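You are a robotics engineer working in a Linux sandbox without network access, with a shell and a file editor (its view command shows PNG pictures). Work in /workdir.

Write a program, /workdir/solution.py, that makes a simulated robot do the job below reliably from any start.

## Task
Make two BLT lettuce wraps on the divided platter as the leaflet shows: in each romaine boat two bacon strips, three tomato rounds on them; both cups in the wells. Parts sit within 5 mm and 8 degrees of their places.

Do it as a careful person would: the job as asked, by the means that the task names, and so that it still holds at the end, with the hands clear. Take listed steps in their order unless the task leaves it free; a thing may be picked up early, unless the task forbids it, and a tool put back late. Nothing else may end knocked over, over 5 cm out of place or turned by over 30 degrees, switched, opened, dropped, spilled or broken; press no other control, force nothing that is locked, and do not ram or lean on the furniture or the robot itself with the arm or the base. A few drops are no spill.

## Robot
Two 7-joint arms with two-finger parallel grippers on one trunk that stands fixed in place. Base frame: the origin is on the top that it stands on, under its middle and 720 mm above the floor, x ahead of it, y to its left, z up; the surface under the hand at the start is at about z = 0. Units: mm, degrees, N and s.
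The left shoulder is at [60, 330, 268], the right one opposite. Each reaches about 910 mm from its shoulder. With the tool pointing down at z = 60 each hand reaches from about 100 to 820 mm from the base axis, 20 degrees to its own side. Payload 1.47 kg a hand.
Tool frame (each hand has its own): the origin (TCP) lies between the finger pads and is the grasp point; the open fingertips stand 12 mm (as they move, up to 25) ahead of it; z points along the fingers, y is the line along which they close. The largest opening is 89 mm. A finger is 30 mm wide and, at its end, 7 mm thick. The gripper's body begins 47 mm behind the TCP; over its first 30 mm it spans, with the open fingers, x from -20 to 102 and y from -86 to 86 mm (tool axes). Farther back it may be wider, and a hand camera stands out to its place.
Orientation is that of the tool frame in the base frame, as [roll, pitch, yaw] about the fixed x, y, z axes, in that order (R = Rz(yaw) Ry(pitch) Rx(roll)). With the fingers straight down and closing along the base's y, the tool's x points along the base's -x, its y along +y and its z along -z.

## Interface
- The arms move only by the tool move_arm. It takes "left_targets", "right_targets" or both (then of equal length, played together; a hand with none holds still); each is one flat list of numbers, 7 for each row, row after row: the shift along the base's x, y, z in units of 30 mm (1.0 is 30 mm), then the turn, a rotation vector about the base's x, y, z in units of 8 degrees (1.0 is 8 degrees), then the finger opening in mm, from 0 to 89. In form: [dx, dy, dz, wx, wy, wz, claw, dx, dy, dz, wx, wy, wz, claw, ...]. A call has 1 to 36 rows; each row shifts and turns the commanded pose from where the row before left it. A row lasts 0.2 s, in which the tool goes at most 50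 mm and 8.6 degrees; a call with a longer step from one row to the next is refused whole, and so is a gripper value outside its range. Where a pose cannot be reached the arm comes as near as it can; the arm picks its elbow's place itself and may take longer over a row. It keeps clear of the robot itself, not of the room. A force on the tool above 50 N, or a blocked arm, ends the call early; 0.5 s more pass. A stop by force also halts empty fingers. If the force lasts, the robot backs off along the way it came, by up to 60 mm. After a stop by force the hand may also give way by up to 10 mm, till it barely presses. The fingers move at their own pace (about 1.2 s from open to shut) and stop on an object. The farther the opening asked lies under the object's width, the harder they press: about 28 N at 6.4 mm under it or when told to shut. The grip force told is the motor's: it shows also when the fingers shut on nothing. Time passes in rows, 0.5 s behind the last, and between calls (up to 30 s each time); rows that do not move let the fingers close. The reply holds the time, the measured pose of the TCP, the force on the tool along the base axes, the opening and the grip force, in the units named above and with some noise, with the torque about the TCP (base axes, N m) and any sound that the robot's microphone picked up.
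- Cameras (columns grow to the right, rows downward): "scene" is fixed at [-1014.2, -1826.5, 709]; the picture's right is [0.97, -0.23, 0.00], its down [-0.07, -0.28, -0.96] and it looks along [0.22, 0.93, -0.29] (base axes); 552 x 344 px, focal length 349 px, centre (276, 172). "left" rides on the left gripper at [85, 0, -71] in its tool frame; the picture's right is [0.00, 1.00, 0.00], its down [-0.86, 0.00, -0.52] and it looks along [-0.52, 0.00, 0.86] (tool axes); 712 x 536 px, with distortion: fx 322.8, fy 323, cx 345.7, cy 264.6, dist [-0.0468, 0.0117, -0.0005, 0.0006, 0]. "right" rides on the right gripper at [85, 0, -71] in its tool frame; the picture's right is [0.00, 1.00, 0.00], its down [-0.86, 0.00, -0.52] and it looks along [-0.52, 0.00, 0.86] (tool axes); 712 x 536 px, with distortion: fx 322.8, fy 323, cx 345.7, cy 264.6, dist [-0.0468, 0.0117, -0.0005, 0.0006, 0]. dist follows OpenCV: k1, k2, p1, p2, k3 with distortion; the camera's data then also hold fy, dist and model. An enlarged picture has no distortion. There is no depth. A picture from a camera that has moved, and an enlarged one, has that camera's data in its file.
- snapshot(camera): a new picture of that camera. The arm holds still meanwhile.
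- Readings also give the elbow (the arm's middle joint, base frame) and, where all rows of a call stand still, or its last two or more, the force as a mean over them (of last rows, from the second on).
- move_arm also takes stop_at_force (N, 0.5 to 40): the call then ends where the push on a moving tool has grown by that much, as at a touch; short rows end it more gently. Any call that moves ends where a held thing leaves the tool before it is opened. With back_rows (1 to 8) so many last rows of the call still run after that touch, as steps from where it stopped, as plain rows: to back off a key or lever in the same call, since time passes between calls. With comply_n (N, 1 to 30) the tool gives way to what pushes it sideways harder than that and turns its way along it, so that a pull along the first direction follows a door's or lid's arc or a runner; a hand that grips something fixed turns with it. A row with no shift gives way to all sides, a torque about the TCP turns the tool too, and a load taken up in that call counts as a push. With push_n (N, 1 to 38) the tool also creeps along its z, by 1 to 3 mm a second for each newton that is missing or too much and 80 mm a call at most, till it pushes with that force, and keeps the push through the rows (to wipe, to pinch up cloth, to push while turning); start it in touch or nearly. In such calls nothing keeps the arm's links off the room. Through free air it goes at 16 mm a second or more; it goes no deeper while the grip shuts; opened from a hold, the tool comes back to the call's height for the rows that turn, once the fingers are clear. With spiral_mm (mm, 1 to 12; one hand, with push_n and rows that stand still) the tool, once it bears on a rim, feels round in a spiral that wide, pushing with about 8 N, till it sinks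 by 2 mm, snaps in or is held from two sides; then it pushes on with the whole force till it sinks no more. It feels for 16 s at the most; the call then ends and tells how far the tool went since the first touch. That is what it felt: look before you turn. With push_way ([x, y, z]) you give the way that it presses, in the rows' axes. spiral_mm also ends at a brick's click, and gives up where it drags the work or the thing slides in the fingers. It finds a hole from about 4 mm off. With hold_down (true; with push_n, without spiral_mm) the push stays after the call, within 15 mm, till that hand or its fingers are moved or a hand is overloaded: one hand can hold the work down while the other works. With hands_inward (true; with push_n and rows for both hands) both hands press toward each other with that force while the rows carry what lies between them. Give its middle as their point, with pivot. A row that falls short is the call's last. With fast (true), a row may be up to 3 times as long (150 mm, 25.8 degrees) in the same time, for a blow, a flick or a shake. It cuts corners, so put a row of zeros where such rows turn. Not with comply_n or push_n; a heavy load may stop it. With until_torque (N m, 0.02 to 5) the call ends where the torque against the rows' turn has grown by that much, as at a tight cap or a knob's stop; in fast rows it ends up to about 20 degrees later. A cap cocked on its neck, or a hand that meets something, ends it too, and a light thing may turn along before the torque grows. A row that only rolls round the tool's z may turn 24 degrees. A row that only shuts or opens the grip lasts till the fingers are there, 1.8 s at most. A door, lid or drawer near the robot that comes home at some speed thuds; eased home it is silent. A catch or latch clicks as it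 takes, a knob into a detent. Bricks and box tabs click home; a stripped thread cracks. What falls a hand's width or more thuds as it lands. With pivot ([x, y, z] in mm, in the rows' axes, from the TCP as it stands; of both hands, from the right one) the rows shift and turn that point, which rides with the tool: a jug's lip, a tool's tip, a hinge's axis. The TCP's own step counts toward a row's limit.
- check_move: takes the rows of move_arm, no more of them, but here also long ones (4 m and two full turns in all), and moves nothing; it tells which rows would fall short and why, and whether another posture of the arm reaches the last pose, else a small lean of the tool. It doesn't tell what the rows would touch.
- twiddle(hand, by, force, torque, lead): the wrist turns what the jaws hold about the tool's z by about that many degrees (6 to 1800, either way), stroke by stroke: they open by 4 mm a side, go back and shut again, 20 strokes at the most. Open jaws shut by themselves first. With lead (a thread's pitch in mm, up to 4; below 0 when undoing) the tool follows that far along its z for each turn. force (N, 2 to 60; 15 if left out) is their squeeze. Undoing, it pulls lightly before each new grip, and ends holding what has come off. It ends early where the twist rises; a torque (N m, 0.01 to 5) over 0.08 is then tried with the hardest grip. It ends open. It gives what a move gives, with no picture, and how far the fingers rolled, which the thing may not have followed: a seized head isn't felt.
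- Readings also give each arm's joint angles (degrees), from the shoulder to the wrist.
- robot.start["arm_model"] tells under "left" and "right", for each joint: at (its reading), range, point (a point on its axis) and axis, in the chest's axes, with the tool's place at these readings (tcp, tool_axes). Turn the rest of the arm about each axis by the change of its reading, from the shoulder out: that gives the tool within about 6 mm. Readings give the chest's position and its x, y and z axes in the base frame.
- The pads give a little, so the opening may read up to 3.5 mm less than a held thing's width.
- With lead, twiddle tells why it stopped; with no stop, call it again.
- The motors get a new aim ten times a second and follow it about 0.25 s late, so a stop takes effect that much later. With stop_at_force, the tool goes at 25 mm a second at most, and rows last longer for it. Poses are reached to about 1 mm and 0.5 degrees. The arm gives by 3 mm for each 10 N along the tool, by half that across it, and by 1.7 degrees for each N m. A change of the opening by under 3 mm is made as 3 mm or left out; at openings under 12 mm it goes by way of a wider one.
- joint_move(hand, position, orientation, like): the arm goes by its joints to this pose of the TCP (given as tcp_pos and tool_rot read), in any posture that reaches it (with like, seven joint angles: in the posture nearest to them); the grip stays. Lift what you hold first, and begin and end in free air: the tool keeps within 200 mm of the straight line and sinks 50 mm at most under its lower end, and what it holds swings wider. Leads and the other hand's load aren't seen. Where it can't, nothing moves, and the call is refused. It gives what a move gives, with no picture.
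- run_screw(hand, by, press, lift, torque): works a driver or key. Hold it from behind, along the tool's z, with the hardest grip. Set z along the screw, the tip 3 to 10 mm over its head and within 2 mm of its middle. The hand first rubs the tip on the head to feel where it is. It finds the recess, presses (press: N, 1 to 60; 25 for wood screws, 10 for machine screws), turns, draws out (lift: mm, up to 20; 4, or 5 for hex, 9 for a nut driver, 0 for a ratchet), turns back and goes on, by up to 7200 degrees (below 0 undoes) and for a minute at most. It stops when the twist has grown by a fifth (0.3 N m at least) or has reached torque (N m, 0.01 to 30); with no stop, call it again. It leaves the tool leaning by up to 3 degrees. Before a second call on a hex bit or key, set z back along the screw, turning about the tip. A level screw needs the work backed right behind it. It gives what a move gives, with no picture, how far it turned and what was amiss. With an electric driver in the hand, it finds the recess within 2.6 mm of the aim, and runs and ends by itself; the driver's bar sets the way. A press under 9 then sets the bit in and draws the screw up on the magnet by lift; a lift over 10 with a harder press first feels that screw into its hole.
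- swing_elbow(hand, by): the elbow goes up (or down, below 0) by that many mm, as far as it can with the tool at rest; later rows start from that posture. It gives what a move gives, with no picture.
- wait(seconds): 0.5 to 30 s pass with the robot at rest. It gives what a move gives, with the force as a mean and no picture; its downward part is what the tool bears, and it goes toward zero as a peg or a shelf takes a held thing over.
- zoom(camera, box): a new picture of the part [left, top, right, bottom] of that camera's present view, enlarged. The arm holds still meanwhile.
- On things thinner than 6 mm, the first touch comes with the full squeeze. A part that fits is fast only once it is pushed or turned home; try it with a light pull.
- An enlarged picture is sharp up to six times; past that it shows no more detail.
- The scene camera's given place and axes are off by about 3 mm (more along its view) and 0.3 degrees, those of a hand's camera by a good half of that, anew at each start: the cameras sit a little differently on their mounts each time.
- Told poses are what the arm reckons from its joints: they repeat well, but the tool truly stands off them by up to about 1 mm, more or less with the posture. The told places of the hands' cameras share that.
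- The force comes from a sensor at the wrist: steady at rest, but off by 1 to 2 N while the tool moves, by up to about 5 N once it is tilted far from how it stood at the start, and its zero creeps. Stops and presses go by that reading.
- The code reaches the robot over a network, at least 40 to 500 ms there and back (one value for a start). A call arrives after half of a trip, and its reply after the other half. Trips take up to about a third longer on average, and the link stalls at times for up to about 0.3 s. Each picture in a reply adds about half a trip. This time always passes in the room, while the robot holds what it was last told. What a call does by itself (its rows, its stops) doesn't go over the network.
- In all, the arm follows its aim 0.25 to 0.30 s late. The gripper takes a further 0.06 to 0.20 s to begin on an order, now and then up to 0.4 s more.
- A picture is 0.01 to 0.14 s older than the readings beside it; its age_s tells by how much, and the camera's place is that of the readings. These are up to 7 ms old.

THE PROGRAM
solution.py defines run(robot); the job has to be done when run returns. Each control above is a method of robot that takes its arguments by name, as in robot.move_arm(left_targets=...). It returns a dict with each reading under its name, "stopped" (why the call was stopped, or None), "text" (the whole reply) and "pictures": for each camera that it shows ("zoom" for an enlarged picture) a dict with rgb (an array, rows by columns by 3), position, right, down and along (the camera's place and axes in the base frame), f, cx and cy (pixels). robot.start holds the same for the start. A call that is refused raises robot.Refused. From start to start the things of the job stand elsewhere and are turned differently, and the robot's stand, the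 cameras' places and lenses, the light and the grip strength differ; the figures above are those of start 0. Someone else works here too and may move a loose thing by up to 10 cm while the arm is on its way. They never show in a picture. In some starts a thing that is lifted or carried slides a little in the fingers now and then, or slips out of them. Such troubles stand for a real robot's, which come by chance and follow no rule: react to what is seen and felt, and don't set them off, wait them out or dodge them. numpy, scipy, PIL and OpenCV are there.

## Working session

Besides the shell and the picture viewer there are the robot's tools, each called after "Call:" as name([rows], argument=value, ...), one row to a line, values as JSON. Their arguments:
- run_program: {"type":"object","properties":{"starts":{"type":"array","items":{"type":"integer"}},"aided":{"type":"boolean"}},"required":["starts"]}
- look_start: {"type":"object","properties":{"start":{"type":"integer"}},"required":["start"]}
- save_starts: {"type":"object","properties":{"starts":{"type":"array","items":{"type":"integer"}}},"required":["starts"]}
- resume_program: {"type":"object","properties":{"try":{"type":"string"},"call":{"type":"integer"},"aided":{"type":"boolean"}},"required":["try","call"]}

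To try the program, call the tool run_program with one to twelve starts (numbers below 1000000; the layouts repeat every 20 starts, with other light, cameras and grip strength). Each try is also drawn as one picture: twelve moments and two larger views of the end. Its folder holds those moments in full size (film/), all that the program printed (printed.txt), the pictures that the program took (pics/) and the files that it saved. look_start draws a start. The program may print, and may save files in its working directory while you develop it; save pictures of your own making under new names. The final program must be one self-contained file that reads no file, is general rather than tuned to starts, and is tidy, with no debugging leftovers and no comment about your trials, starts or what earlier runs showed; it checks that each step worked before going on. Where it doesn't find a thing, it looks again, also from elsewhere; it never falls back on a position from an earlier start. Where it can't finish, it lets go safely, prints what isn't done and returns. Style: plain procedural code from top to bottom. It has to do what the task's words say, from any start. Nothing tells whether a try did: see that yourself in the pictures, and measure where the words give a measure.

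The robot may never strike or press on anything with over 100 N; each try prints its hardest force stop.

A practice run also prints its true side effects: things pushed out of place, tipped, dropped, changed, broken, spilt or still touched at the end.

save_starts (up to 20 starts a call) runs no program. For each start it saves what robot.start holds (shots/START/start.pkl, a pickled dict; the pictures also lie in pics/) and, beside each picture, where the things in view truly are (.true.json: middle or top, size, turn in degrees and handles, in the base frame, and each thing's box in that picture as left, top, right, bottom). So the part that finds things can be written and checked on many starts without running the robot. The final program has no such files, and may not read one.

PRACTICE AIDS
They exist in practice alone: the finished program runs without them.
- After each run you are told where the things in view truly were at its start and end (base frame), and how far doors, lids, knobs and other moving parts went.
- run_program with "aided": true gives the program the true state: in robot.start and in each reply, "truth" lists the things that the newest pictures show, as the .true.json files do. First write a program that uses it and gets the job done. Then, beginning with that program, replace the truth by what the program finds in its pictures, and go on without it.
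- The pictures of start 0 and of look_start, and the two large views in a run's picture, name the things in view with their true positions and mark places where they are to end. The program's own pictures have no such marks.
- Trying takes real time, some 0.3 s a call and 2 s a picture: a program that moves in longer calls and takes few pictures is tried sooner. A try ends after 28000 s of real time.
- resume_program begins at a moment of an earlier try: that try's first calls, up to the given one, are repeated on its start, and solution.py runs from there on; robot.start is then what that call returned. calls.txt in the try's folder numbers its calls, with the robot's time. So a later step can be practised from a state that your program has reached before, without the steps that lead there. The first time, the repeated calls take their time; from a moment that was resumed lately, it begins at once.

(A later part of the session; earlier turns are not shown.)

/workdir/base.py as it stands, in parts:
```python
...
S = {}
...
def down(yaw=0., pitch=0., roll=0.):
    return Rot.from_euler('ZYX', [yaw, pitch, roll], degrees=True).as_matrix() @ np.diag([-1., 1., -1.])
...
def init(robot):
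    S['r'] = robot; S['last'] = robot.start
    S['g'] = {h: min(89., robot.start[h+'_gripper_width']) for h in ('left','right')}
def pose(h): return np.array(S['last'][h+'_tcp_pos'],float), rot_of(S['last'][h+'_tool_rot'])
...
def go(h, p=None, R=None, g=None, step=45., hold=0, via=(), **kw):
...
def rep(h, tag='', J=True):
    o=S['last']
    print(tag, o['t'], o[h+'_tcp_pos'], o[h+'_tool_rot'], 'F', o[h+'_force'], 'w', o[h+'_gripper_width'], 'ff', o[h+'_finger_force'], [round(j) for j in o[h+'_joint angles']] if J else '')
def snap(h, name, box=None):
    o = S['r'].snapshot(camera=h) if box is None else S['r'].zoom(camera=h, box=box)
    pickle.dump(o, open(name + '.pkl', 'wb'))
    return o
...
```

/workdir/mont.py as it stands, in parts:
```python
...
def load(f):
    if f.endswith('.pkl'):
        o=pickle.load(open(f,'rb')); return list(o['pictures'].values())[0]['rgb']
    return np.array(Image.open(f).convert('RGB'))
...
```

View /workdir/v/m.png

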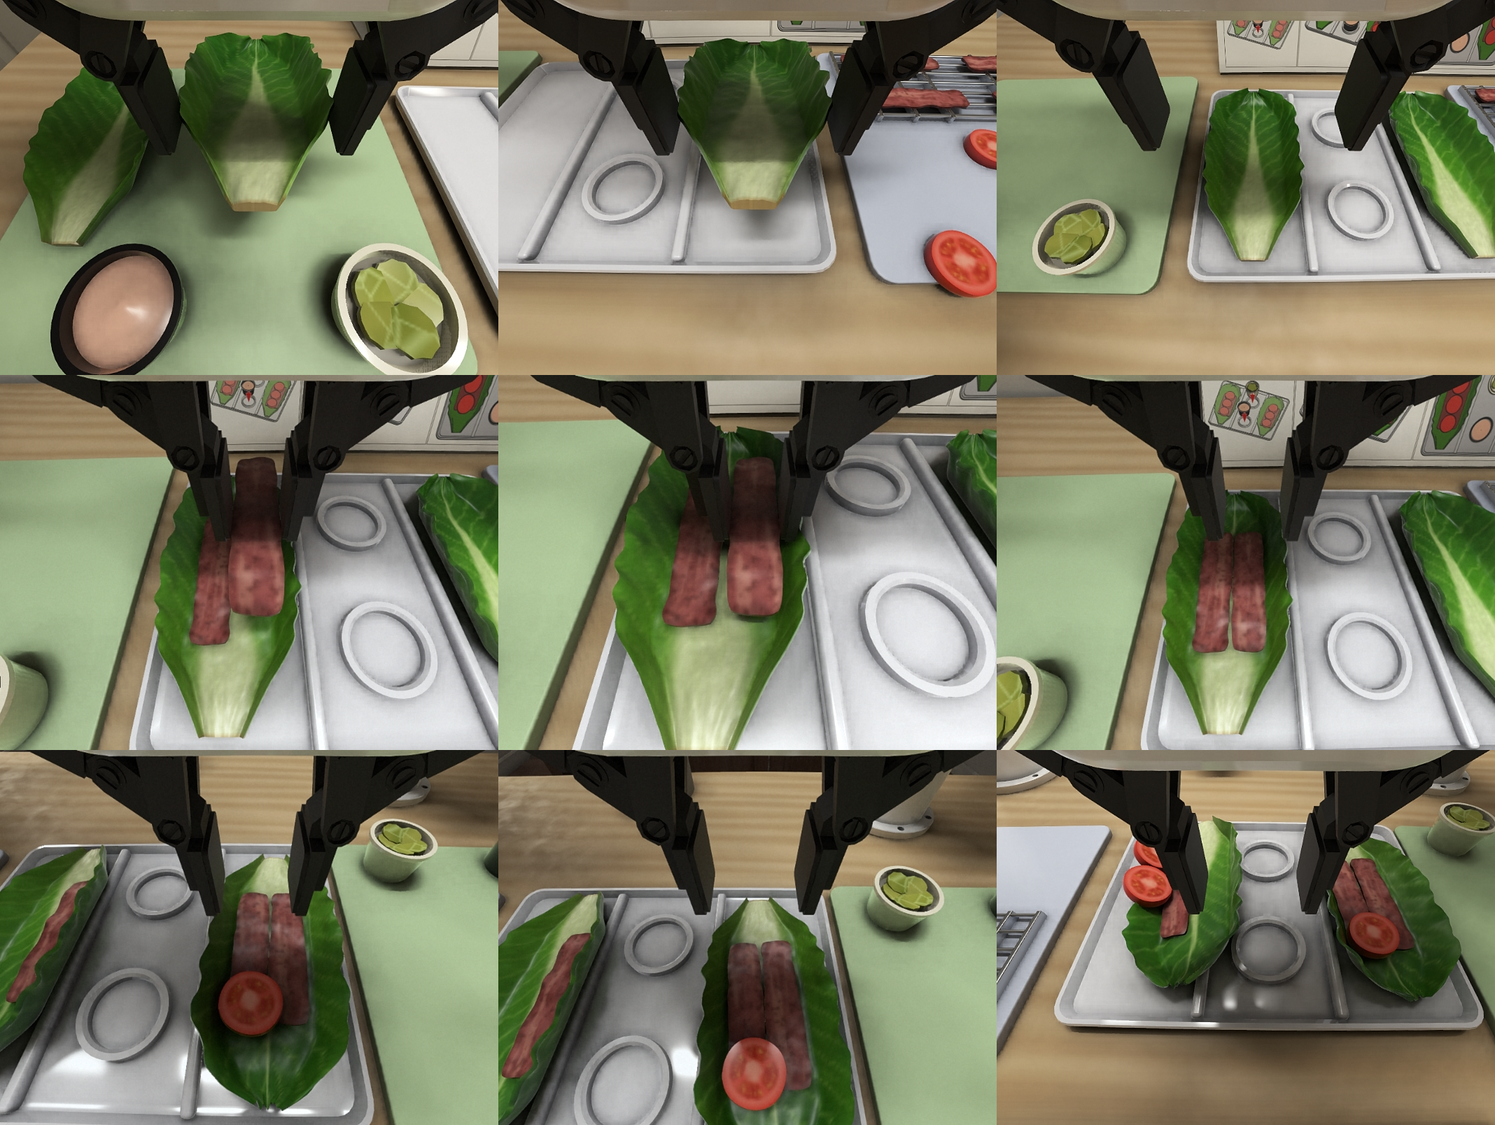

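```bash
cd /workdir && python3 -c "
import pickle,json
s=pickle.load(open('shots/0/start.pkl','rb'))
print(json.dumps(s['arm_model']['right']))
o=pickle.load(open('runs/010_start41/tom0B.pkl','rb'))
print(o.keys()); print(o['truth'][:3]); print({k:v for k,v in o['pictures']['right'].items() if k!='rgb'})
"; grep -h -i "posture" runs/*/printed.txt | cut -c1-420 | sort | uniq -c | sort -rn | head -12
```

```text
{"at": [60.19, -34.39, -23.58, 125.58, -13.16, 86.62, -138.9], "range": [[-175.0, 175.0], [-116.0, 118.0], [-175.0, 175.0], [-3.0, 181.0], [-175.0, 175.0], [-95.0, 178.0], [-175.0, 175.0]], "point": [[60.0, -330.0, 0.0], [60.0, -330.0, 0.0], [-22.3, -473.6, 241.8], [15.7, -449.6, 269.0], [288.0, -234.7, 324.1], [288.0, -234.7, 324.1], [345.2, -184.8, 227.1]], "axis": [[0.0, 0.0, 1.0], [-0.8677, 0.4971, 0.0], [-0.2807, -0.4901, 0.8253], [-0.6312, 0.742, 0.2259], [0.7514, 0.6572, -0.0591], [-0.6584, 0.7526, -0.0015], [0.0008, -0.0012, -1.0]], "slides": [false, false, false, false, false, false, false], "tcp": [345.4, -185.0, 77.3], "tool_axes": [[-1.0, -0.0014, -0.0008], [-0.0014, 1.0, -0.0012], [0.0008, -0.0012, -1.0]]}
dict_keys(['stopped', 'text', 'taken', 'truth', 'pictures', 'tool', 'w', 'hand'])
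[{'name': 'crisp bacon strip', 'centre': [327.0, -295.0, 18.0], 'size': [27.0, 108.0, 4.0], 'yaw': 0.0, 'tilt': 0, 'foot_top_z': [16.0, 20.0]}, {'name': 'crisp bacon strip', 'centre': [389.0, -295.0, 18.0], 'size': [27.0, 108.0, 4.0], 'yaw': 0.0, 'tilt': 0, 'foot_top_z': [16.0, 20.0]}, {'name': 'roma tomato round', 'centre': [234.0, -235.0, 12.0], 'size': [40.0, 40.0, 8.0], 'yaw': 95.0, 'tilt': 0, 'foot_top_z': [8.0, 16.0]}]
{'position': array([ 337.8, -408.9,  170.5]), 'right': array([-1.585e-01, -9.873e-01, -4.000e-04]), 'down': array([-0.8444,  0.1354,  0.5182]), 'along': array([-0.5117,  0.0825, -0.8552]), 'f': 322.8, 'cx': 345.7, 'cy': 264.6, 'fy': 323.0, 'dist': array([-0.0468,  0.0117, -0.0005,  0.0006,  0.    ]), 'model': 'radial', 'age_s': 0.082}
      1 right hand would fall short: row 5 (row 5: joint 4 at its end (1 is at the shoulder); short by 11.0 mm and 0.0 degrees; another posture of the arm reaches the last pose)
      1 right hand would fall short: row 5 (row 5: joint 2, 4 at its end (1 is at the shoulder); short by 42.0 mm and 0.0 degrees; another posture of the arm reaches the last pose)
      1 right hand would fall short: row 4, 5, 6, 7 (row 4: the arm would meet the robot's body; short by 19.0 mm and 0.0 degrees; no clear posture reaches the last pose from here; it does with the tool turned by [0.0, 15.0, 0.0] degrees about the base axes)
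      1 right hand would fall short: row 1, 2, 3, 4, 5, 6, 7, 8, 9, 10, 11, 12, 13, 14, 15, 16 (row 1: joint 2, 7 at its end (1 is at the shoulder); short by 28.0 mm and 0.0 degrees; no clear posture reaches the last pose from here; it does with the tool turned by [30.0, 0.0, 0.0] degrees about the base axes)
```

```bash
cd /workdir && cat > allt.py <<'E'
import json,pickle,glob,numpy as np
def layout(i):
    T={}
    for c in ['scene','left','right']:
        for t in json.load(open(f'shots/{i}/pics/000_{c}.true.json'))['things']: T[(t['name'],tuple(t['centre']))]=t
    for f in glob.glob(f'runs/010_start{40+i}/*.pkl'):
        for t in pickle.load(open(f,'rb'))['truth']:
            if not any(k[0]==t['name'] and np.hypot(k[1][0]-t['centre'][0],k[1][1]-t['centre'][1])<5 for k in T): T[(t['name'],tuple(t['centre']))]=t
    return list(T.values())
if __name__=='__main__':
  for i in range(20):
    L=layout(i); s=''
    nt=sum('tomato' in t['name'] for t in L); nc=sum('cup' in t['name'] for t in L)
    for t in L:
        if 'tomato' in t['name'] or 'cup' in t['name']:
            c=t['centre']; r=np.hypot(c[0]-60,abs(c[1])-330)
            if r<200 or t['tilt']: s+=f" {t['name'][:1]}({c[0]:.0f},{c[1]:.0f}) r{r:.0f}"+(f" t{t['tilt']}" if t['tilt'] else '')
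    print(i,nt,nc,s)
E
python3 allt.py; cat ex3.py | head -60; cut -c1-330 runs/005_start1/printed.txt | head -30
```

```text
0 6 2  r(196,-389) r148 r(177,-463) r177 r(192,-301) r135 s(192,252) r153
1 6 2  r(234,-235) r198 r(194,-477) r199 r(199,-293) r144 r(163,-365) r109 t21 p(158,203) r160 t23 s(198,298) r142
2 6 2  r(223,-269) r174 t21 r(215,-332) r155 t15 s(235,274) r184
3 6 2  s(251,297) r194 r(248,-317) r188 r(219,-239) r183
4 6 2  r(212,-424) r179 t19 r(210,-265) r163 t19 r(203,-353) r145 t14 s(225,309) r166
5 6 2  r(227,-238) r191 r(256,-305) r198 s(248,298) r191 p(208,178) r212 t23
6 6 2  r(241,-392) r191
7 6 1  r(237,-372) r182 r(248,-307) r189 p(248,273) r196
8 6 2  r(206,-459) r195 r(229,-273) r178 s(248,298) r191
9 6 2  r(220,-277) r169 r(224,-361) r167 r(228,-436) r199 s(226,262) r179
10 6 2  r(244,-406) r199 s(245,289) r189 p(202,168) r215 t17 r(244,-298) r187
11 6 2  r(214,-299) r157 t23 r(206,-411) r167 t16 s(216,291) r161
12 5 2  r(247,-379) r193 s(248,298) r191
13 6 2  r(207,-315) r148 s(253,302) r195
14 6 0  r(237,-295) r180 r(215,-414) r176 t19 r(209,-219) r186 t17
15 6 2  r(238,-361) r181 r(203,-281) r151 t18 s(248,398) r200 p(221,263) r174
16 6 2  r(221,-298) r164 r(251,-387) r199 s(248,298) r191
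17 6 2  r(258,-341) r198 r(203,-286) r150 r(193,-361) r137 s(179,192) r182
18 6 2  r(163,-377) r113 t17 r(253,-351) r194 r(201,-299) r144 r(176,-452) r168 s(168,304) r111 p(179,185) r188
19 5 2  r(213,-455) r198
def run(robot):
    init(robot)
    h='right'
    go(h,[330,-250,250],down(-90)); go(h,[300,-600,200],down(180)); rep(h)
    for w in (89,60,40,27):
        go(h,[300,-600,35],g=w,hold=5); go(h,[300,-600,0],step=1.5,stop_at_force=3); rep(h,'touch %d %.1f'%(w,tip(w)),0)
    go(h,[300,-600,150],g=60)
    go(h,[300,-365,150],down(180)); rep(h)
    r=robot.check_move(right_targets=flat(rows_to(h,[163,-365,40],down(180),60,via=[([163,-365,150],None)]))); print(r['text'])
    go(h,[220,-365,150],down(180)); rep(h)
    go(h,[163,-365,150],down(180)); rep(h)
    snap(h,'near0')
    o=go(h,[163,-365,50],down(180)); rep(h); print(o['text'][-400:])
    snap(h,'near1'); snap('scene','near2',[280,20,552,240])
    go(h,[163,-365,150]); go(h,[263,-384,150],down(180)); rep(h)
    go(h,[263,-384,8+1+tip(38)],g=52); 
    for g in (44,41,38,35,32,20):
        grip(h,g,2); rep(h,'tomato %d'%g,0)
    go(h,[263,-384,60]); print(truth(snap(h,'tom'),'tomato',[263,-384])); rep(h,'',0)
    go(h,[263,-384,8+1+tip(38)]); grip(h,52); go(h,[263,-384,120]); print(truth(snap(h,'tom2'),'tomato',[263,-384]))
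    go(h,[327,-295,120],down(-90),g=40); snap(h,'bac0')
    go(h,[327,-295,50]); go(h,[327,-295,30],step=1.5,stop_at_force=3); rep(h,'rack',0)
    go(h,[327,-295,16.5+tip(27)])
    for g in (31,28,25,22,10):
        grip(h,g,2); rep(h,'bacon %d'%g,0)
    go(h,[327,-295,70]); print(truth(snap(h,'bac1'),'bacon strip',[327,-295])); rep(h,'',0)
    go(h,[327,-295,16.5+tip(27)]); grip(h,40); go(h,[327,-295,120]); print(truth(snap(h,'bac2'),'bacon strip',[327,-295]))
    h='left'
    c=np.array([388,229.]); a=np.radians(185); ax=np.array([np.cos(a),np.sin(a)])
    go(h,[400,250,200],down(90)); go(h,[400,250,200],down(185))
    for v in (-55,):
        q=c+v*ax
        go(h,[*q,80],g=89); snap(h,'b0'); go(h,[*q,50]); go(h,[*q,30],step=1.5,stop_at_force=2); rep(h,'boat down',0)
        for g in (84,80,76,72,68,60):
            grip(h,g,2); rep(h,'boat %d'%g,0)
        print(truth(snap(h,'b1'),'boat',c))
        go(h,[*q,90],step=10); rep(h,'',0); print(truth(snap(h,'b2'),'boat',c))
        go(h,[*q,30],step=10); grip(h,89); go(h,[*q,120]);  print(truth(snap(h,'b3'),'boat',c))
 5.5 [328.9, -264.6, 248.4] [179.9, -0.1, -86.0] F [0.2, -0.1, -0.1] w 88.8 ff 0.0 [140, -116, -30, 136, -60, 149, -175]
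touch 89 12.0 17.8 [317.4, -287.8, 241.0] [179.3, -2.1, -87.4] F [0.1, -0.2, -0.2] w 88.8 ff 0.1 
touch 60 20.8 30.6 [308.4, -309.5, 234.0] [178.4, -4.7, -89.3] F [-0.1, 0.0, -0.5] w 60.0 ff 0.0 
touch 40 23.8 41.5 [301.7, -326.6, 229.2] [177.4, -6.7, -90.2] F [-0.1, -0.1, -0.2] w 40.0 ff 0.1 
touch 27 24.8 51.5 [298.3, -336.7, 224.3] [177.1, -8.2, -91.7] F [0.0, -0.3, 0.0] w 26.8 ff 0.0 
 53.7 [297.3, -338.7, 225.2] [177.1, -8.2, -91.1] F [0.1, -0.2, -0.3] w 60.0 ff 0.1 [125, -116, -34, 141, -52, 152, -175]
right hand would fall short: row 1, 2, 3, 4, 5, 6, 7, 8, 9, 10, 11, 12, 13, 14, 15, 16 (row 1: joint 2, 7 at its end (1 is at the shoulder); short by 28.0 mm and 0.0 degrees; no clear posture reaches the last pose from here; it does with the tool turned by [30.0, 0.0, 0.0] degrees about the base axes)
 54.6 [296.3, -337.6, 225.5] [177.1, -8.3, -90.6] F [0.1, -0.3, -0.3] w 60.0 ff 0.0 [125, -116, -34, 142, -52, 152, -175]
 55.4 [295.3, -338.0, 225.4] [177.1, -8.2, -90.6] F [-0.1, -0.3, -0.4] w 60.0 ff 0.0 [125, -116, -34, 142, -52, 152, -175]
Traceback (most recent call last):
  File "solution.py", line 61, in run
    o=go(h,[163,-365,50],down(180)); rep(h); print(o['text'][-400:])
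  File "solution.py", line 26, in go
    rows = rows_to(h, p, R, g, step, via=via) + [[0]*6+[S['g'][h]]]*hold
           ~~~~~~~^^^^^^^^^^^^^^^^^^^^^^^^^^^
  File "solution.py", line 15, in rows_to
    p0, R0 = pose(h); rows=[]
             ~~~~^^^
  File "solution.py", line 13, in pose
    def pose(h): return np.array(S['last'][h+'_tcp_pos'],float), rot_of(S['last'][h+'_tool_rot'])
                                 ~~~~~~~~~^^^^^^^^^^^^^^
KeyError: 'right_tcp_pos'
```

```bash
cd /workdir && cat > ik.py <<'E'
import pickle,numpy as np
from scipy.spatial.transform import Rotation as Rot
from scipy.optimize import least_squares
from base import down
s=pickle.load(open('shots/0/start.pkl','rb'))
def fk(h,q):
    m=s['arm_model'][h]; R=np.eye(3); t=np.zeros(3); pts=[]
    for a,q0,p,ax in zip(q,m['at'],m['point'],m['axis']):
        p=np.array(p); pts.append(R@p+t+[0,0,268]); r=Rot.from_rotvec(np.array(ax)/np.linalg.norm(ax)*(a-q0),degrees=True).as_matrix()
        t=t+R@(p-r@p); R=R@r
    return R@np.array(m['tcp'])+t+[0,0,268], R@np.array(m['tool_axes']).T, np.array(pts)
def ik(h,p,R,q0,w=0.01):
    lo,hi=np.array(s['arm_model'][h]['range']).T
    def f(q):
        a,b,_=fk(h,q); return np.r_[a-p,5*Rot.from_matrix(b@R.T).as_rotvec(degrees=True),w*(q-q0)]
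    r=least_squares(f,np.clip(q0,lo+3,hi-3),bounds=(lo+2,hi-2)); return r.x,np.linalg.norm(r.fun[:6])
if __name__=='__main__':
    np.set_printoptions(precision=0,suppress=True,linewidth=150)
    for r in (300,200,160,130,105):
      for lean in (0,20):
        for q0 in ([0,-35,0,140,0,70,0],[0,0,0,150,160,-40,160]):
            q,e=ik('right',np.array([60+r,-330,33]),down(180,lean),np.array(q0,float)); print(r,lean,q,round(e,1),fk('right',q)[2][[3,4,6]].ravel())
E
python3 ik.py; cut -c1-300 runs/006_start1/printed.txt | head -14
```

```text
300 0 [ -0.  -6.  -0. 164.  -0.  23.  -0.] 0.0 [  79. -330.  565.  284. -330.  280.  360. -330.  183.]
300 0 [-33.  18.  27. 133. 173. -30. 173.] 46.1 [ 188. -384.  531.  430. -379.  278.  356. -369.  180.]
300 20 [ -0.  -7.  -0. 178.   0. -11.  -0.] 0.0 [  75. -330.  565.  204. -330.  239.  309. -330.  174.]
300 20 [  93.   -9. -101.  152.  173.   -7.  173.] 34.2 [ 114. -384.  556.  341. -376.  287.  304. -362.  170.]
200 0 [ 35. -41. -57. 179. -56.  41.  34.] 0.0 [ -53. -465.  508.  197. -373.  280.  260. -330.  183.]
200 0 [-85.   7.  75. 154. 173. -24. 173.] 37.7 [ 115. -376.  557.  328. -378.  278.  254. -366.  180.]
200 20 [ -14.  -20.  -18.  179. -128.   -5.   96.] 0.0 [   3. -333.  560.  183. -406.  268.  209. -330.  174.]
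200 20 [ 15. -18. -26. 171. 173.  -6. 173.] 23.6 [  19. -365.  561.  241. -367.  288.  204. -354.  171.]
160 0 [  48. -114.  -91.  179.  -90.  116.   48.] 17.2 [ -78. -565.  148.  192. -387.  285.  238. -330.  186.]
160 0 [ 44.  -8. -55. 162. 173. -23. 173.] 32.9 [  81. -369.  562.  288. -375.  278.  214. -363.  181.]
160 20 [  -9.  -27.   -6.  179. -165.   -9.  151.] 0.1 [ -28. -321.  552.  198. -367.  288.  169. -330.  174.]
160 20 [  4. -28. -17. 179. 173.  -9. 173.] 18.1 [ -33. -351.  550.  202. -361.  289.  165. -349.  172.]
130 0 [  49. -114.  -88.  179.  -84.  118.   50.] 38.1 [ -77. -567.  150.  190. -388.  292.  230. -330.  191.]
130 0 [ 19. -12. -31. 168. 173. -23. 173.] 28.8 [  54. -361.  564.  258. -372.  279.  184. -359.  181.]
130 20 [  -6.  -30.   -1.  179. -173.  -13.  166.] 19.5 [ -38. -320.  549.  201. -348.  293.  160. -330.  179.]
130 20 [  2. -30. -16. 179. 173. -13. 173.] 24.1 [ -43. -348.  547.  199. -362.  292.  156. -349.  177.]
105 0 [  49. -114.  -85.  179.  -79.  119.   51.] 55.5 [ -75. -569.  153.  189. -388.  298.  223. -329.  195.]
105 0 [  8. -16. -21. 172. 173. -23. 173.] 24.9 [  28. -354.  563.  234. -368.  279.  159. -356.  181.]
105 20 [  63. -114.  -73.  179.  -79.  116.   61.] 123.0 [ -18. -597.  163.  189. -363.  323.  233. -304.  225.]
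105 20 [  1. -31. -15. 179. 173. -17. 173.] 39.1 [ -49. -346.  545.  198. -363.  295.  151. -350.  182.]
 6.2 [300.1, -600.0, 199.7] [-179.8, 0.3, -0.2] F [-0.1, -0.1, 0.2] w 88.8 ff 0.0 [-21, -21, -26, 140, -10, 59, -39]
STOP stopped in row 17 (right hand): the force on the tool changed by as much as was asked; the commanded pose now lies on the row's line, as far along as 
touch 89 12.0 12.6 [300.6, -599.7, 12.3] [-179.9, 0.3, -0.1] F [-0.1, 0.1, 0.6] w 88.8 ff 0.4 
STOP stopped in row 12 (right hand): the force on the tool changed by as much as was asked; the commanded pose now lies on the row's line, as far along as 
touch 60 20.8 17.5 [299.9, -600.5, 21.0] [-179.9, 0.3, -0.1] F [-0.3, 0.0, 0.8] w 60.0 ff 0.1 
STOP stopped in row 10 (right hand): the force on the tool changed by as much as was asked; the commanded pose now lies on the row's line, as far along as 
touch 40 23.8 21.9 [300.6, -599.5, 24.1] [-179.9, 0.3, -0.1] F [0.2, -0.1, 0.2] w 40.0 ff 0.1 
STOP stopped in row 9 (right hand): the force on the tool changed by as much as was asked; the commanded pose now lies on the row's line, as far along as t
touch 27 24.8 26.1 [299.7, -600.3, 24.9] [-179.9, 0.3, -0.1] F [-0.2, 0.0, 0.7] w 26.8 ff 0.0 
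 29.1 [299.4, -364.6, 149.6] [179.8, 0.4, -0.1] F [0.1, -0.5, -0.2] w 60.0 ff 0.1 [-6, -43, -2, 166, -2, 58, -7]
right hand would fall short: row 4, 5, 6, 7 (row 4: the arm would meet the robot's body; short by 19.0 mm and 0.0 degrees; no clear posture reaches the last pose from here; it does with the tool turned by [0.0, 15.0, 0.0] degrees about the base axes)
 30.3 [220.9, -365.0, 149.2] [180.0, -0.3, -0.1] F [0.4, -0.2, -0.5] w 60.0 ff 0.0 [-9, -73, -4, 177, -3, 75, -9]
 31.3 [182.4, -365.3, 150.8] [-179.9, -0.1, -0.1] F [0.2, 0.0, 0.2] w 60.0 ff 0.1 [-13, -89, -3, 180, -3, 89, -13]
 32.2 [182.4, -365.2, 150.7] [-179.9, 0.0, -0.1] F [0.1, -0.1, -0.1] w 60.0 ff 0.0 [-13, -89, -3, 180, -3, 89, -13]
```

```bash
cd /workdir && cat > t.py <<'E'
from ik import *
np.set_printoptions(precision=0,suppress=True,linewidth=150)
for r,z in ((450,200),(300,200),(200,200),(300,33),(200,33),(160,33),(130,33),(105,33),(105,150)):
  for yaw in (150,210):
    best=None
    for q0 in ([0,0,0,150,160,-40,160],[0,0,0,150,-160,-40,-160],[0,0,0,150,160,-40,-160],[0,0,0,150,-160,-40,160],[20,0,0,150,160,-40,160],[-20,0,0,150,-160,-40,-160]):
        q,e=ik('right',np.array([60+r,-330,z]),down(yaw,0),np.array(q0,float),0.02)
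        c=e*100+np.abs(q-[0,0,0,150,np.sign(q[4])*160,-40,np.sign(q[6])*140]).sum()
        if best is None or c<best[0]: best=(c,q,e)
    _,q,e=best; print(r,z,yaw,q,round(e,1),fk('right',q)[2][[3,4,6]].ravel())
E
python3 t.py
```

```text
450 200 150 [ -10.   27.   14.   86.  173.  -68. -144.] 0.0 [ 240. -347.  504.  586. -323.  447.  510. -330.  350.]
450 200 210 [  10.   27.  -14.   85. -173.  -68.  144.] 0.0 [ 240. -313.  504.  586. -337.  447.  510. -330.  350.]
300 200 150 [  77.   -6.  -72.  124.  173.  -58. -142.] 0.1 [ 105. -357.  561.  435. -319.  447.  360. -330.  350.]
300 200 210 [ -77.   -6.   72.  124. -173.  -58.  142.] 0.1 [ 105. -303.  561.  435. -341.  447.  360. -330.  350.]
200 200 150 [  22.  -22.  -16.  143.  173.  -59. -140.] 0.0 [   6. -367.  558.  335. -316.  447.  260. -330.  350.]
200 200 210 [ -22.  -22.   16.  143. -173.  -59.  140.] 0.0 [   6. -293.  558.  335. -344.  447.  260. -330.  350.]
300 33 150 [ -10.   17.   13.  133.  173.  -31. -142.] 0.0 [ 194. -343.  534.  435. -320.  280.  360. -330.  183.]
300 33 210 [  10.   17.  -13.  133. -173.  -31.  142.] 0.0 [ 194. -317.  534.  435. -340.  280.  360. -330.  183.]
200 33 150 [ -53.    4.   56.  153.  173.  -25. -141.] 0.2 [ 123. -342.  559.  335. -318.  280.  260. -330.  183.]
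200 33 210 [  53.    4.  -56.  153. -173.  -25.  141.] 0.2 [ 123. -318.  559.  335. -342.  280.  260. -330.  183.]
160 33 150 [  35.   -5.  -31.  161.  173.  -23. -140.] 0.1 [  90. -343.  564.  295. -317.  280.  220. -330.  183.]
160 33 210 [ -34.   -5.   31.  161. -173.  -23.  140.] 0.1 [  90. -317.  564.  295. -343.  280.  220. -330.  183.]
130 33 150 [  19.  -10.  -15.  167.  173.  -23. -140.] 0.0 [  62. -344.  565.  265. -316.  280.  190. -330.  183.]
130 33 210 [ -19.  -10.   15.  167. -173.  -23.  140.] 0.0 [  62. -316.  565.  265. -344.  280.  190. -330.  183.]
105 33 150 [  15.  -15.  -11.  172.  173.  -23. -139.] 0.0 [  36. -346.  564.  239. -315.  280.  165. -330.  183.]
105 33 210 [ -15.  -15.   10.  172. -173.  -23.  139.] 0.0 [  36. -314.  564.  240. -345.  280.  165. -330.  183.]
105 150 150 [  17.  -40.   -9.  164.  173.  -56. -136.] 0.0 [ -81. -381.  525.  239. -312.  397.  165. -330.  300.]
105 150 210 [ -17.  -40.    9.  164. -173.  -56.  136.] 0.0 [ -81. -279.  525.  239. -348.  397.  165. -330.  300.]
```

```bash
cd /workdir && cat > ex8.py <<'E'
def eul(R): return [float(x) for x in Rot.from_matrix(R).as_euler('xyz',degrees=True)]
def jm(h,p,R,like):
    try: S['last']=S['r'].joint_move(hand=h,position=p,orientation=eul(R),like=like); rep(h,'jm')
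    except Exception as e: print('refused',e)
def mv(h,p,R,g=None):
    p0,R0=pose(h); d=np.array(p,float)-p0; w=Rot.from_matrix(R@R0.T).as_rotvec(degrees=True)
    n=int(max(1,np.ceil(np.linalg.norm(d)/40),np.ceil(np.linalg.norm(w)/8)))
    return (list(d/n/30)+list(w/n/8)+[g or 50.])*n
def run(robot):
    init(robot); h='right'
    go(h,[370,-310,280]); jm(h,[370,-310,260],down(180,12),[0,-35,0,140,0,70,0])
    jm(h,[330,-330,240],down(150,0),[0,-10,0,125,170,-62,-142])
    S['last']=robot.move_arm(right_targets=mv(h,[270,-330,130],down(150))); rep(h)
    for yaw in (160,135,90):
      for lean in (0,-8,10):
        s=''
        for r in (180,160,145,130,120,110,100):
            R=Rot.from_euler('y',-lean,degrees=True).as_matrix()@down(yaw)
            t=robot.check_move(right_targets=mv(h,[60+r,-330,33],R))['text']
            s+=' %d:%s'%(r,'ok' if 'every row' in t else t[t.find('(row')+7:][:75])
            if 'every row' not in t: break
        print(yaw,lean,s)
    for p,y in (([230,-330,130],150),([200,-330,80],150),([200,-330,130],150),([230,-230,130],180),([230,-450,130],110),([300,-330,150],60),([300,-200,150],0),([330,50,80],0),([379,146,80],0),([330,-330,240],100)):
        S['last']=o=robot.move_arm(right_targets=mv(h,p,down(y))); rep(h,str((p,y)))
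        if p[0]==200 and p[2]==80: snap(h,'near'); snap('scene','sc',[280,20,552,240])
    jm(h,[370,-310,260],down(180,12),[0,-35,0,140,0,70,0])
E
cat base.py ex8.py > solution.py
```

```text
(no output)
```

Call:
run_program(starts=[1], aided=true)

```text
start 1: the program ran to its end; ended at 39 s after 53 calls; force stops 0; side effects: none; picture: runs/011_start1/film.png
truly, at the start (base frame, mm): romaine boat middle [392.0, 418.0, 20.0], turned 107.0 degrees; crisp bacon strip middle [327.0, -295.0, 18.0], turned 0.0 degrees; crisp bacon strip middle [389.0, -295.0, 18.0], turned 0.0 degrees; roma tomato round middle [234.0, -235.0, 12.0], turned 95.0 degrees; roma tomato round middle [263.0, -384.0, 12.0], turned 127.0 degrees; roma tomato round middle [260.0, -456.0, 12.0], turned 145.0 degrees; romaine boat middle [388.0, 229.0, 21.0], turned 95.0 degrees; crisp bacon strip middle [327.0, -435.0, 18.0], turned 0.0 degrees; crisp bacon strip middle [389.0, -435.0, 18.0], turned 0.0 degrees; roma tomato round middle [194.0, -477.0, 12.0], turned 155.0 degrees; roma tomato round middle [199.0, -293.0, 12.0], turned -90.0 degrees; roma tomato round middle [163.0, -365.0, 11.0], turned 115.0 degrees; lettuce wrap leaflet middle [555.0, -50.0, 133.0], turned -90.0 degrees; divided platter middle [285.0, -50.0, 7.0], turned -90.0 degrees; green prep board middle [300.0, 265.0, 4.0], turned -90.0 degrees; bacon rack board middle [295.0, -365.0, 8.0], turned -90.0 degrees
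truly, at the end (base frame, mm): romaine boat middle [392.0, 418.0, 20.0], turned 107.0 degrees; crisp bacon strip middle [327.0, -295.0, 18.0], turned 0.0 degrees; crisp bacon strip middle [389.0, -295.0, 18.0], turned 0.0 degrees; roma tomato round middle [234.0, -235.0, 12.0], turned 95.0 degrees; roma tomato round middle [263.0, -384.0, 12.0], turned 127.0 degrees; roma tomato round middle [260.0, -456.0, 12.0], turned 145.0 degrees; romaine boat middle [388.0, 229.0, 21.0], turned 95.0 degrees; crisp bacon strip middle [327.0, -435.0, 18.0], turned 0.0 degrees; crisp bacon strip middle [389.0, -435.0, 18.0], turned 0.0 degrees; roma tomato round middle [194.0, -477.0, 12.0], turned 155.0 degrees; roma tomato round middle [199.0, -293.0, 12.0], turned -90.0 degrees; roma tomato round middle [163.0, -365.0, 11.0], turned 115.0 degrees; pickle cup middle [158.0, 203.0, 23.0], turned -178.0 degrees; bacon rack board middle [295.0, -365.0, 8.0], turned -90.0 degrees; green prep board middle [300.0, 265.0, 4.0], turned -90.0 degrees; lettuce wrap leaflet middle [555.0, -50.0, 133.0], turned -90.0 degrees
160 0  180:ok 160:ok 145:ok 130:ok 120: the arm would meet the robot's body; short by 15.0 mm and 1.0 degrees; no 
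160 -8  180:ok 160:ok 145:ok 130:ok 120:ok 110: the arm would meet the robot's body; short by 13.0 mm and 1.0 degrees; no 
160 10  180:ok 160:ok 145: the arm would meet the robot's body; short by 10.0 mm and 1.0 degrees; no 
135 0  180:ok 160:ok 145:ok 130:ok 120: the arm would meet the robot's body; short by 6.0 mm and 1.0 degrees; no c
135 -8  180:ok 160:ok 145:ok 130:ok 120:ok 110: the arm would meet the robot's body; short by 10.0 mm and 1.0 degrees; no 
135 10  180:ok 160:ok 145: the arm would meet the robot's body; short by 10.0 mm and 2.0 degrees; no 
90 0  180:ok 160:ok 145: the arm would meet the robot's body; short by 15.0 mm and 7.0 degrees; no 
90 -8  180:ok 160:ok 145: the arm would meet the robot's body; short by 4.0 mm and 2.0 degrees; no c
90 10  180:ok 160: the arm would meet the robot's body; short by 13.0 mm and 7.0 degrees; no 
([230, -330, 130], 150) 18.0 [229.9, -330.4, 129.5] [-179.9, -0.2, -30.0] F [-0.3, 0.2, -0.1] w 50.0 ff 0.0 [27, -22, -20, 155, 169, -46, -135]
([200, -330, 80], 150) 19.1 [199.9, -329.7, 80.7] [180.0, 0.0, -29.9] F [0.2, -0.1, 0.0] w 50.0 ff 0.0 [27, -21, -20, 164, 168, -36, -132]
([200, -330, 130], 150) 20.4 [199.3, -330.1, 130.1] [180.0, -0.1, -29.9] F [-0.2, -0.1, -0.2] w 50.0 ff 0.1 [25, -30, -16, 161, 169, -48, -132]
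([230, -230, 130], 180) 21.8 [230.7, -229.4, 129.5] [179.9, 0.4, -0.1] F [0.0, -0.2, -0.1] w 50.0 ff 0.0 [46, -14, -13, 149, 176, -45, -143]
([230, -450, 130], 110) 24.2 [230.2, -450.6, 130.7] [-179.9, 0.1, -70.3] F [-0.1, 0.0, -0.2] w 50.0 ff 0.1 [15, -18, -42, 148, 164, -47, -123]
([300, -330, 150], 60) 26.2 [299.6, -329.6, 150.0] [179.9, -0.6, -120.2] F [-0.1, -0.1, -0.3] w 50.0 ff 0.2 [23, -9, -20, 140, 175, -49, -54]
([300, -200, 150], 0) 28.5 [300.5, -200.9, 150.3] [-179.7, 0.3, -179.7] F [-0.2, 0.0, -0.3] w 50.0 ff 0.2 [79, -4, -48, 134, 175, -49, 34]
([330, 50, 80], 0) 31.1 [323.0, -21.2, 100.6] [179.5, 0.2, 179.6] F [0.0, -0.3, -0.3] w 50.0 ff 0.1 [175, -72, -88, 115, 106, -84, 110]
([379, 146, 80], 0) 31.9 [325.1, -20.5, 101.8] [179.4, 0.2, 179.1] F [-0.1, -0.1, -0.1] w 50.0 ff 0.0 [176, -73, -88, 114, 106, -85, 110]
([330, -330, 240], 100) 35.3 [329.6, -330.2, 239.5] [179.9, 0.6, -80.0] F [-0.1, -0.2, 0.0] w 50.0 ff 0.1 [101, -54, -60, 131, 136, -84, -40]
jm 39.3 [369.4, -310.1, 260.0] [-179.8, -11.9, -0.1] F [0.2, -0.1, -0.1] w 50.0 ff 0.1 [-9, -45, 11, 151, 9, 61, -4]
```

```bash
cd /workdir
cat > vis.py <<'E'
"""Two BLT lettuce wraps on the divided platter, as the leaflet shows.

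Lengths are in mm, angles in degrees, forces in N. A pose is a pair (position,
rotation matrix) in the base frame. A part's own x runs along its length.
"""
import cv2
import numpy as np
from scipy.optimize import least_squares
from scipy.spatial.transform import Rotation

# ---------------------------------------------------------------- geometry


def turn(vector):
    return Rotation.from_rotvec(np.radians(vector)).as_matrix()


def turn_of(rot):
    return np.degrees(Rotation.from_matrix(rot).as_rotvec())


def wrap(angle):
    return (angle + 180) % 360 - 180


def heading_of(rot):
    return np.degrees(np.arctan2(rot[1, 0] - rot[0, 1], rot[0, 0] + rot[1, 1]))


def tilt_of(rot):
    return np.degrees(np.arccos(min(1.0, abs(rot[2, 2]))))


def ring(radius, z, count=40):
    angle = np.linspace(0, 2 * np.pi, count, endpoint=False)
    return np.c_[radius * np.cos(angle), radius * np.sin(angle), np.full(count, float(z))]


def slab(length, width, corner, heights):
    arc = ring(corner, 0, 24) @ turn([0, 0, 7.5]).T
    arc[:, :2] += np.sign(arc[:, :2]) * [length / 2 - corner, width / 2 - corner]
    return np.vstack([arc + [0, 0, z] for z in heights])


def mirrored(points):
    return np.vstack([points, np.array(points) * [1, -1, 1]])


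BOAT_RIM = [(-98, 12, -3), (-55, 38, 10), (-40, 40.7, 11), (0, 45, 12), (50, 45, 12),
            (65, 42, 12), (75, 35, 12), (85, 25, 12), (98, 3, 12)]
BOAT_KEEL = [(-98, 11, -13), (-50, 26, -13), (0, 30, -13), (50, 28, -13), (80, 12, -13)]
SHAPES = {
    "platter": np.vstack([slab(226, 294, 15, [7]), slab(214, 282, 12, [-7])]),
    "boat": mirrored(BOAT_RIM + BOAT_KEEL),
    "bacon": slab(108, 27, 5, [-2, 2]),
    "tomato": np.vstack([ring(20, -4), ring(20, 4)]),
    "pickle": np.vstack([ring(28, 16.5), ring(28, 14), ring(22, -16.5)]),
}
SHAPES["sauce"] = SHAPES["pickle"]

# ---------------------------------------------------------------- cameras

MOUNT = {"left": np.zeros(6), "right": np.zeros(6)}   # true mount less the told one
WHITE = {"left": np.zeros(3), "right": np.zeros(3)}   # each camera's colour cast


def tip_ahead(opening):
    """How far the fingertips stand ahead of the TCP."""
    return np.sqrt(55 ** 2 - (opening / 2 - 8.985) ** 2) - 30.04


def in_camera(view, points):
    mount = MOUNT[view["hand"]]
    return ((points - view["position"]) @ view["axes"] - mount[:3]) @ turn(mount[3:])


def project(view, points):
    q = in_camera(view, points)
    x, y = np.clip(q[:, :2] / np.maximum(q[:, 2:], 5), -1.8, 1.8).T
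    k1, k2, p1, p2, k3 = view["dist"]
    r2 = x * x + y * y
    gain = 1 + r2 * (k1 + r2 * (k2 + r2 * k3))
    u = x * gain + 2 * p1 * x * y + p2 * (r2 + 2 * x * x)
    v = y * gain + 2 * p2 * x * y + p1 * (r2 + 2 * y * y)
    return np.c_[view["f"] * u + view["cx"], view["fy"] * v + view["cy"]]


def cover(view, points, image):
    cv2.fillConvexPoly(image, cv2.convexHull(np.round(project(view, points)).astype(np.int32)), 0)


def make_view(picture, hand, tool, opening):
    """A picture with its camera, and the mask of what the gripper doesn't hide."""
    view = dict(picture, hand=hand, tool=tool, maps={},
                axes=np.array([picture[k] for k in ("right", "down", "along")], float).T)
    view["log"] = np.log(cv2.GaussianBlur(picture["rgb"].astype(np.float32), (0, 0), 0.8) + 6)
    free = np.ones(picture["rgb"].shape[:2], np.uint8)
    tip, half = tip_ahead(opening), opening / 2
    finger = [(half - 1, tip + 1), (half + 9, tip + 1), (half + 15, tip - 38), (half - 1, tip - 45)]
    link = [(half - 1, tip - 38), (half + 20, tip - 38), (half + 32, tip - 62), (8, -75), (70, -75)]
    for side in (-1, 1):
        for part in (finger, link):
            corners = np.array([(x, side * y, z) for x in (-17, 17) for y, z in part])
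            cover(view, corners @ tool[1].T + tool[0], free)
    free[-45:] = 0
    view["free"] = cv2.erode(free, np.ones((5, 5), np.uint8), borderValue=0).astype(np.float32)
    return view


def sample(image, uv):
    uv = uv.astype(np.float32)
    return cv2.remap(image, uv[..., 0], uv[..., 1], cv2.INTER_LINEAR)
E
cat > data.py <<'E'
import pickle,glob,numpy as np,cv2
from PIL import Image
import vis as V
STARTS=[40,41,42,43,44,45,46,48,50,51,57,58]
NAME={'romaine boat':'boat','crisp bacon strip':'bacon','roma tomato round':'tomato','pickle cup':'pickle','special sauce cup':'sauce','divided platter':'platter'}
def load(s,n):
    o=pickle.load(open(f'runs/010_start{s}/{n}.pkl','rb'))
    v=V.make_view(o['pictures'][o['hand']],o['hand'],o['tool'],o['w']); v['truth']=o['truth']; return v
def things(v,kind): return [t for t in v['truth'] if NAME.get(t['name'])==kind]
def tpose(t): return np.array(t['centre'],float),V.turn([0,0,t['yaw']+90])
def mont(ims,nc,out='v/m.png',sc=1.):
    H=max(i.shape[0] for i in ims); W=max(i.shape[1] for i in ims)
    M=np.zeros((H*((len(ims)+nc-1)//nc),W*nc,3),np.uint8)
    for k,i in enumerate(ims):
        if i.ndim==2: i=np.dstack([np.clip(i*255,0,255).astype(np.uint8)]*3)
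        M[k//nc*H:k//nc*H+i.shape[0],k%nc*W:k%nc*W+i.shape[1]]=i
    Image.fromarray(M).resize((int(M.shape[1]*sc),int(M.shape[0]*sc)),Image.LANCZOS).save(out)
E
cat > t.py <<'E'
from data import *
from base import down
ims=[]
def show(v):
    im=(v['rgb']/255.)**0.6*255; im=im.astype(np.uint8).copy()
    c,_=cv2.findContours((v['free']>0).astype(np.uint8),cv2.RETR_LIST,cv2.CHAIN_APPROX_NONE); cv2.drawContours(im,c,-1,(0,255,255),1); ims.append(im[230:][::-1,::-1])
show(load(40,'pl180left')); show(load(44,'pl180right'))
for n,w in (('sd1',26),('ct0',53),('tp2',50),('bt0',79)):
    o=pickle.load(open(f'runs/008_start7/{n}.pkl','rb')); h,p=list(o['pictures'].items())[0]
    A=np.array([p[k] for k in('right','down','along')]).T; C=np.array([[0,1,0],[-.857,0,-.515],[-.515,0,.857]]).T; R=A@C.T
    show(V.make_view(p,h,(p['position']-R@[85,0,-71],R),w))
mont(ims,2)
E
python3 t.py
```

```text
(no output)
```

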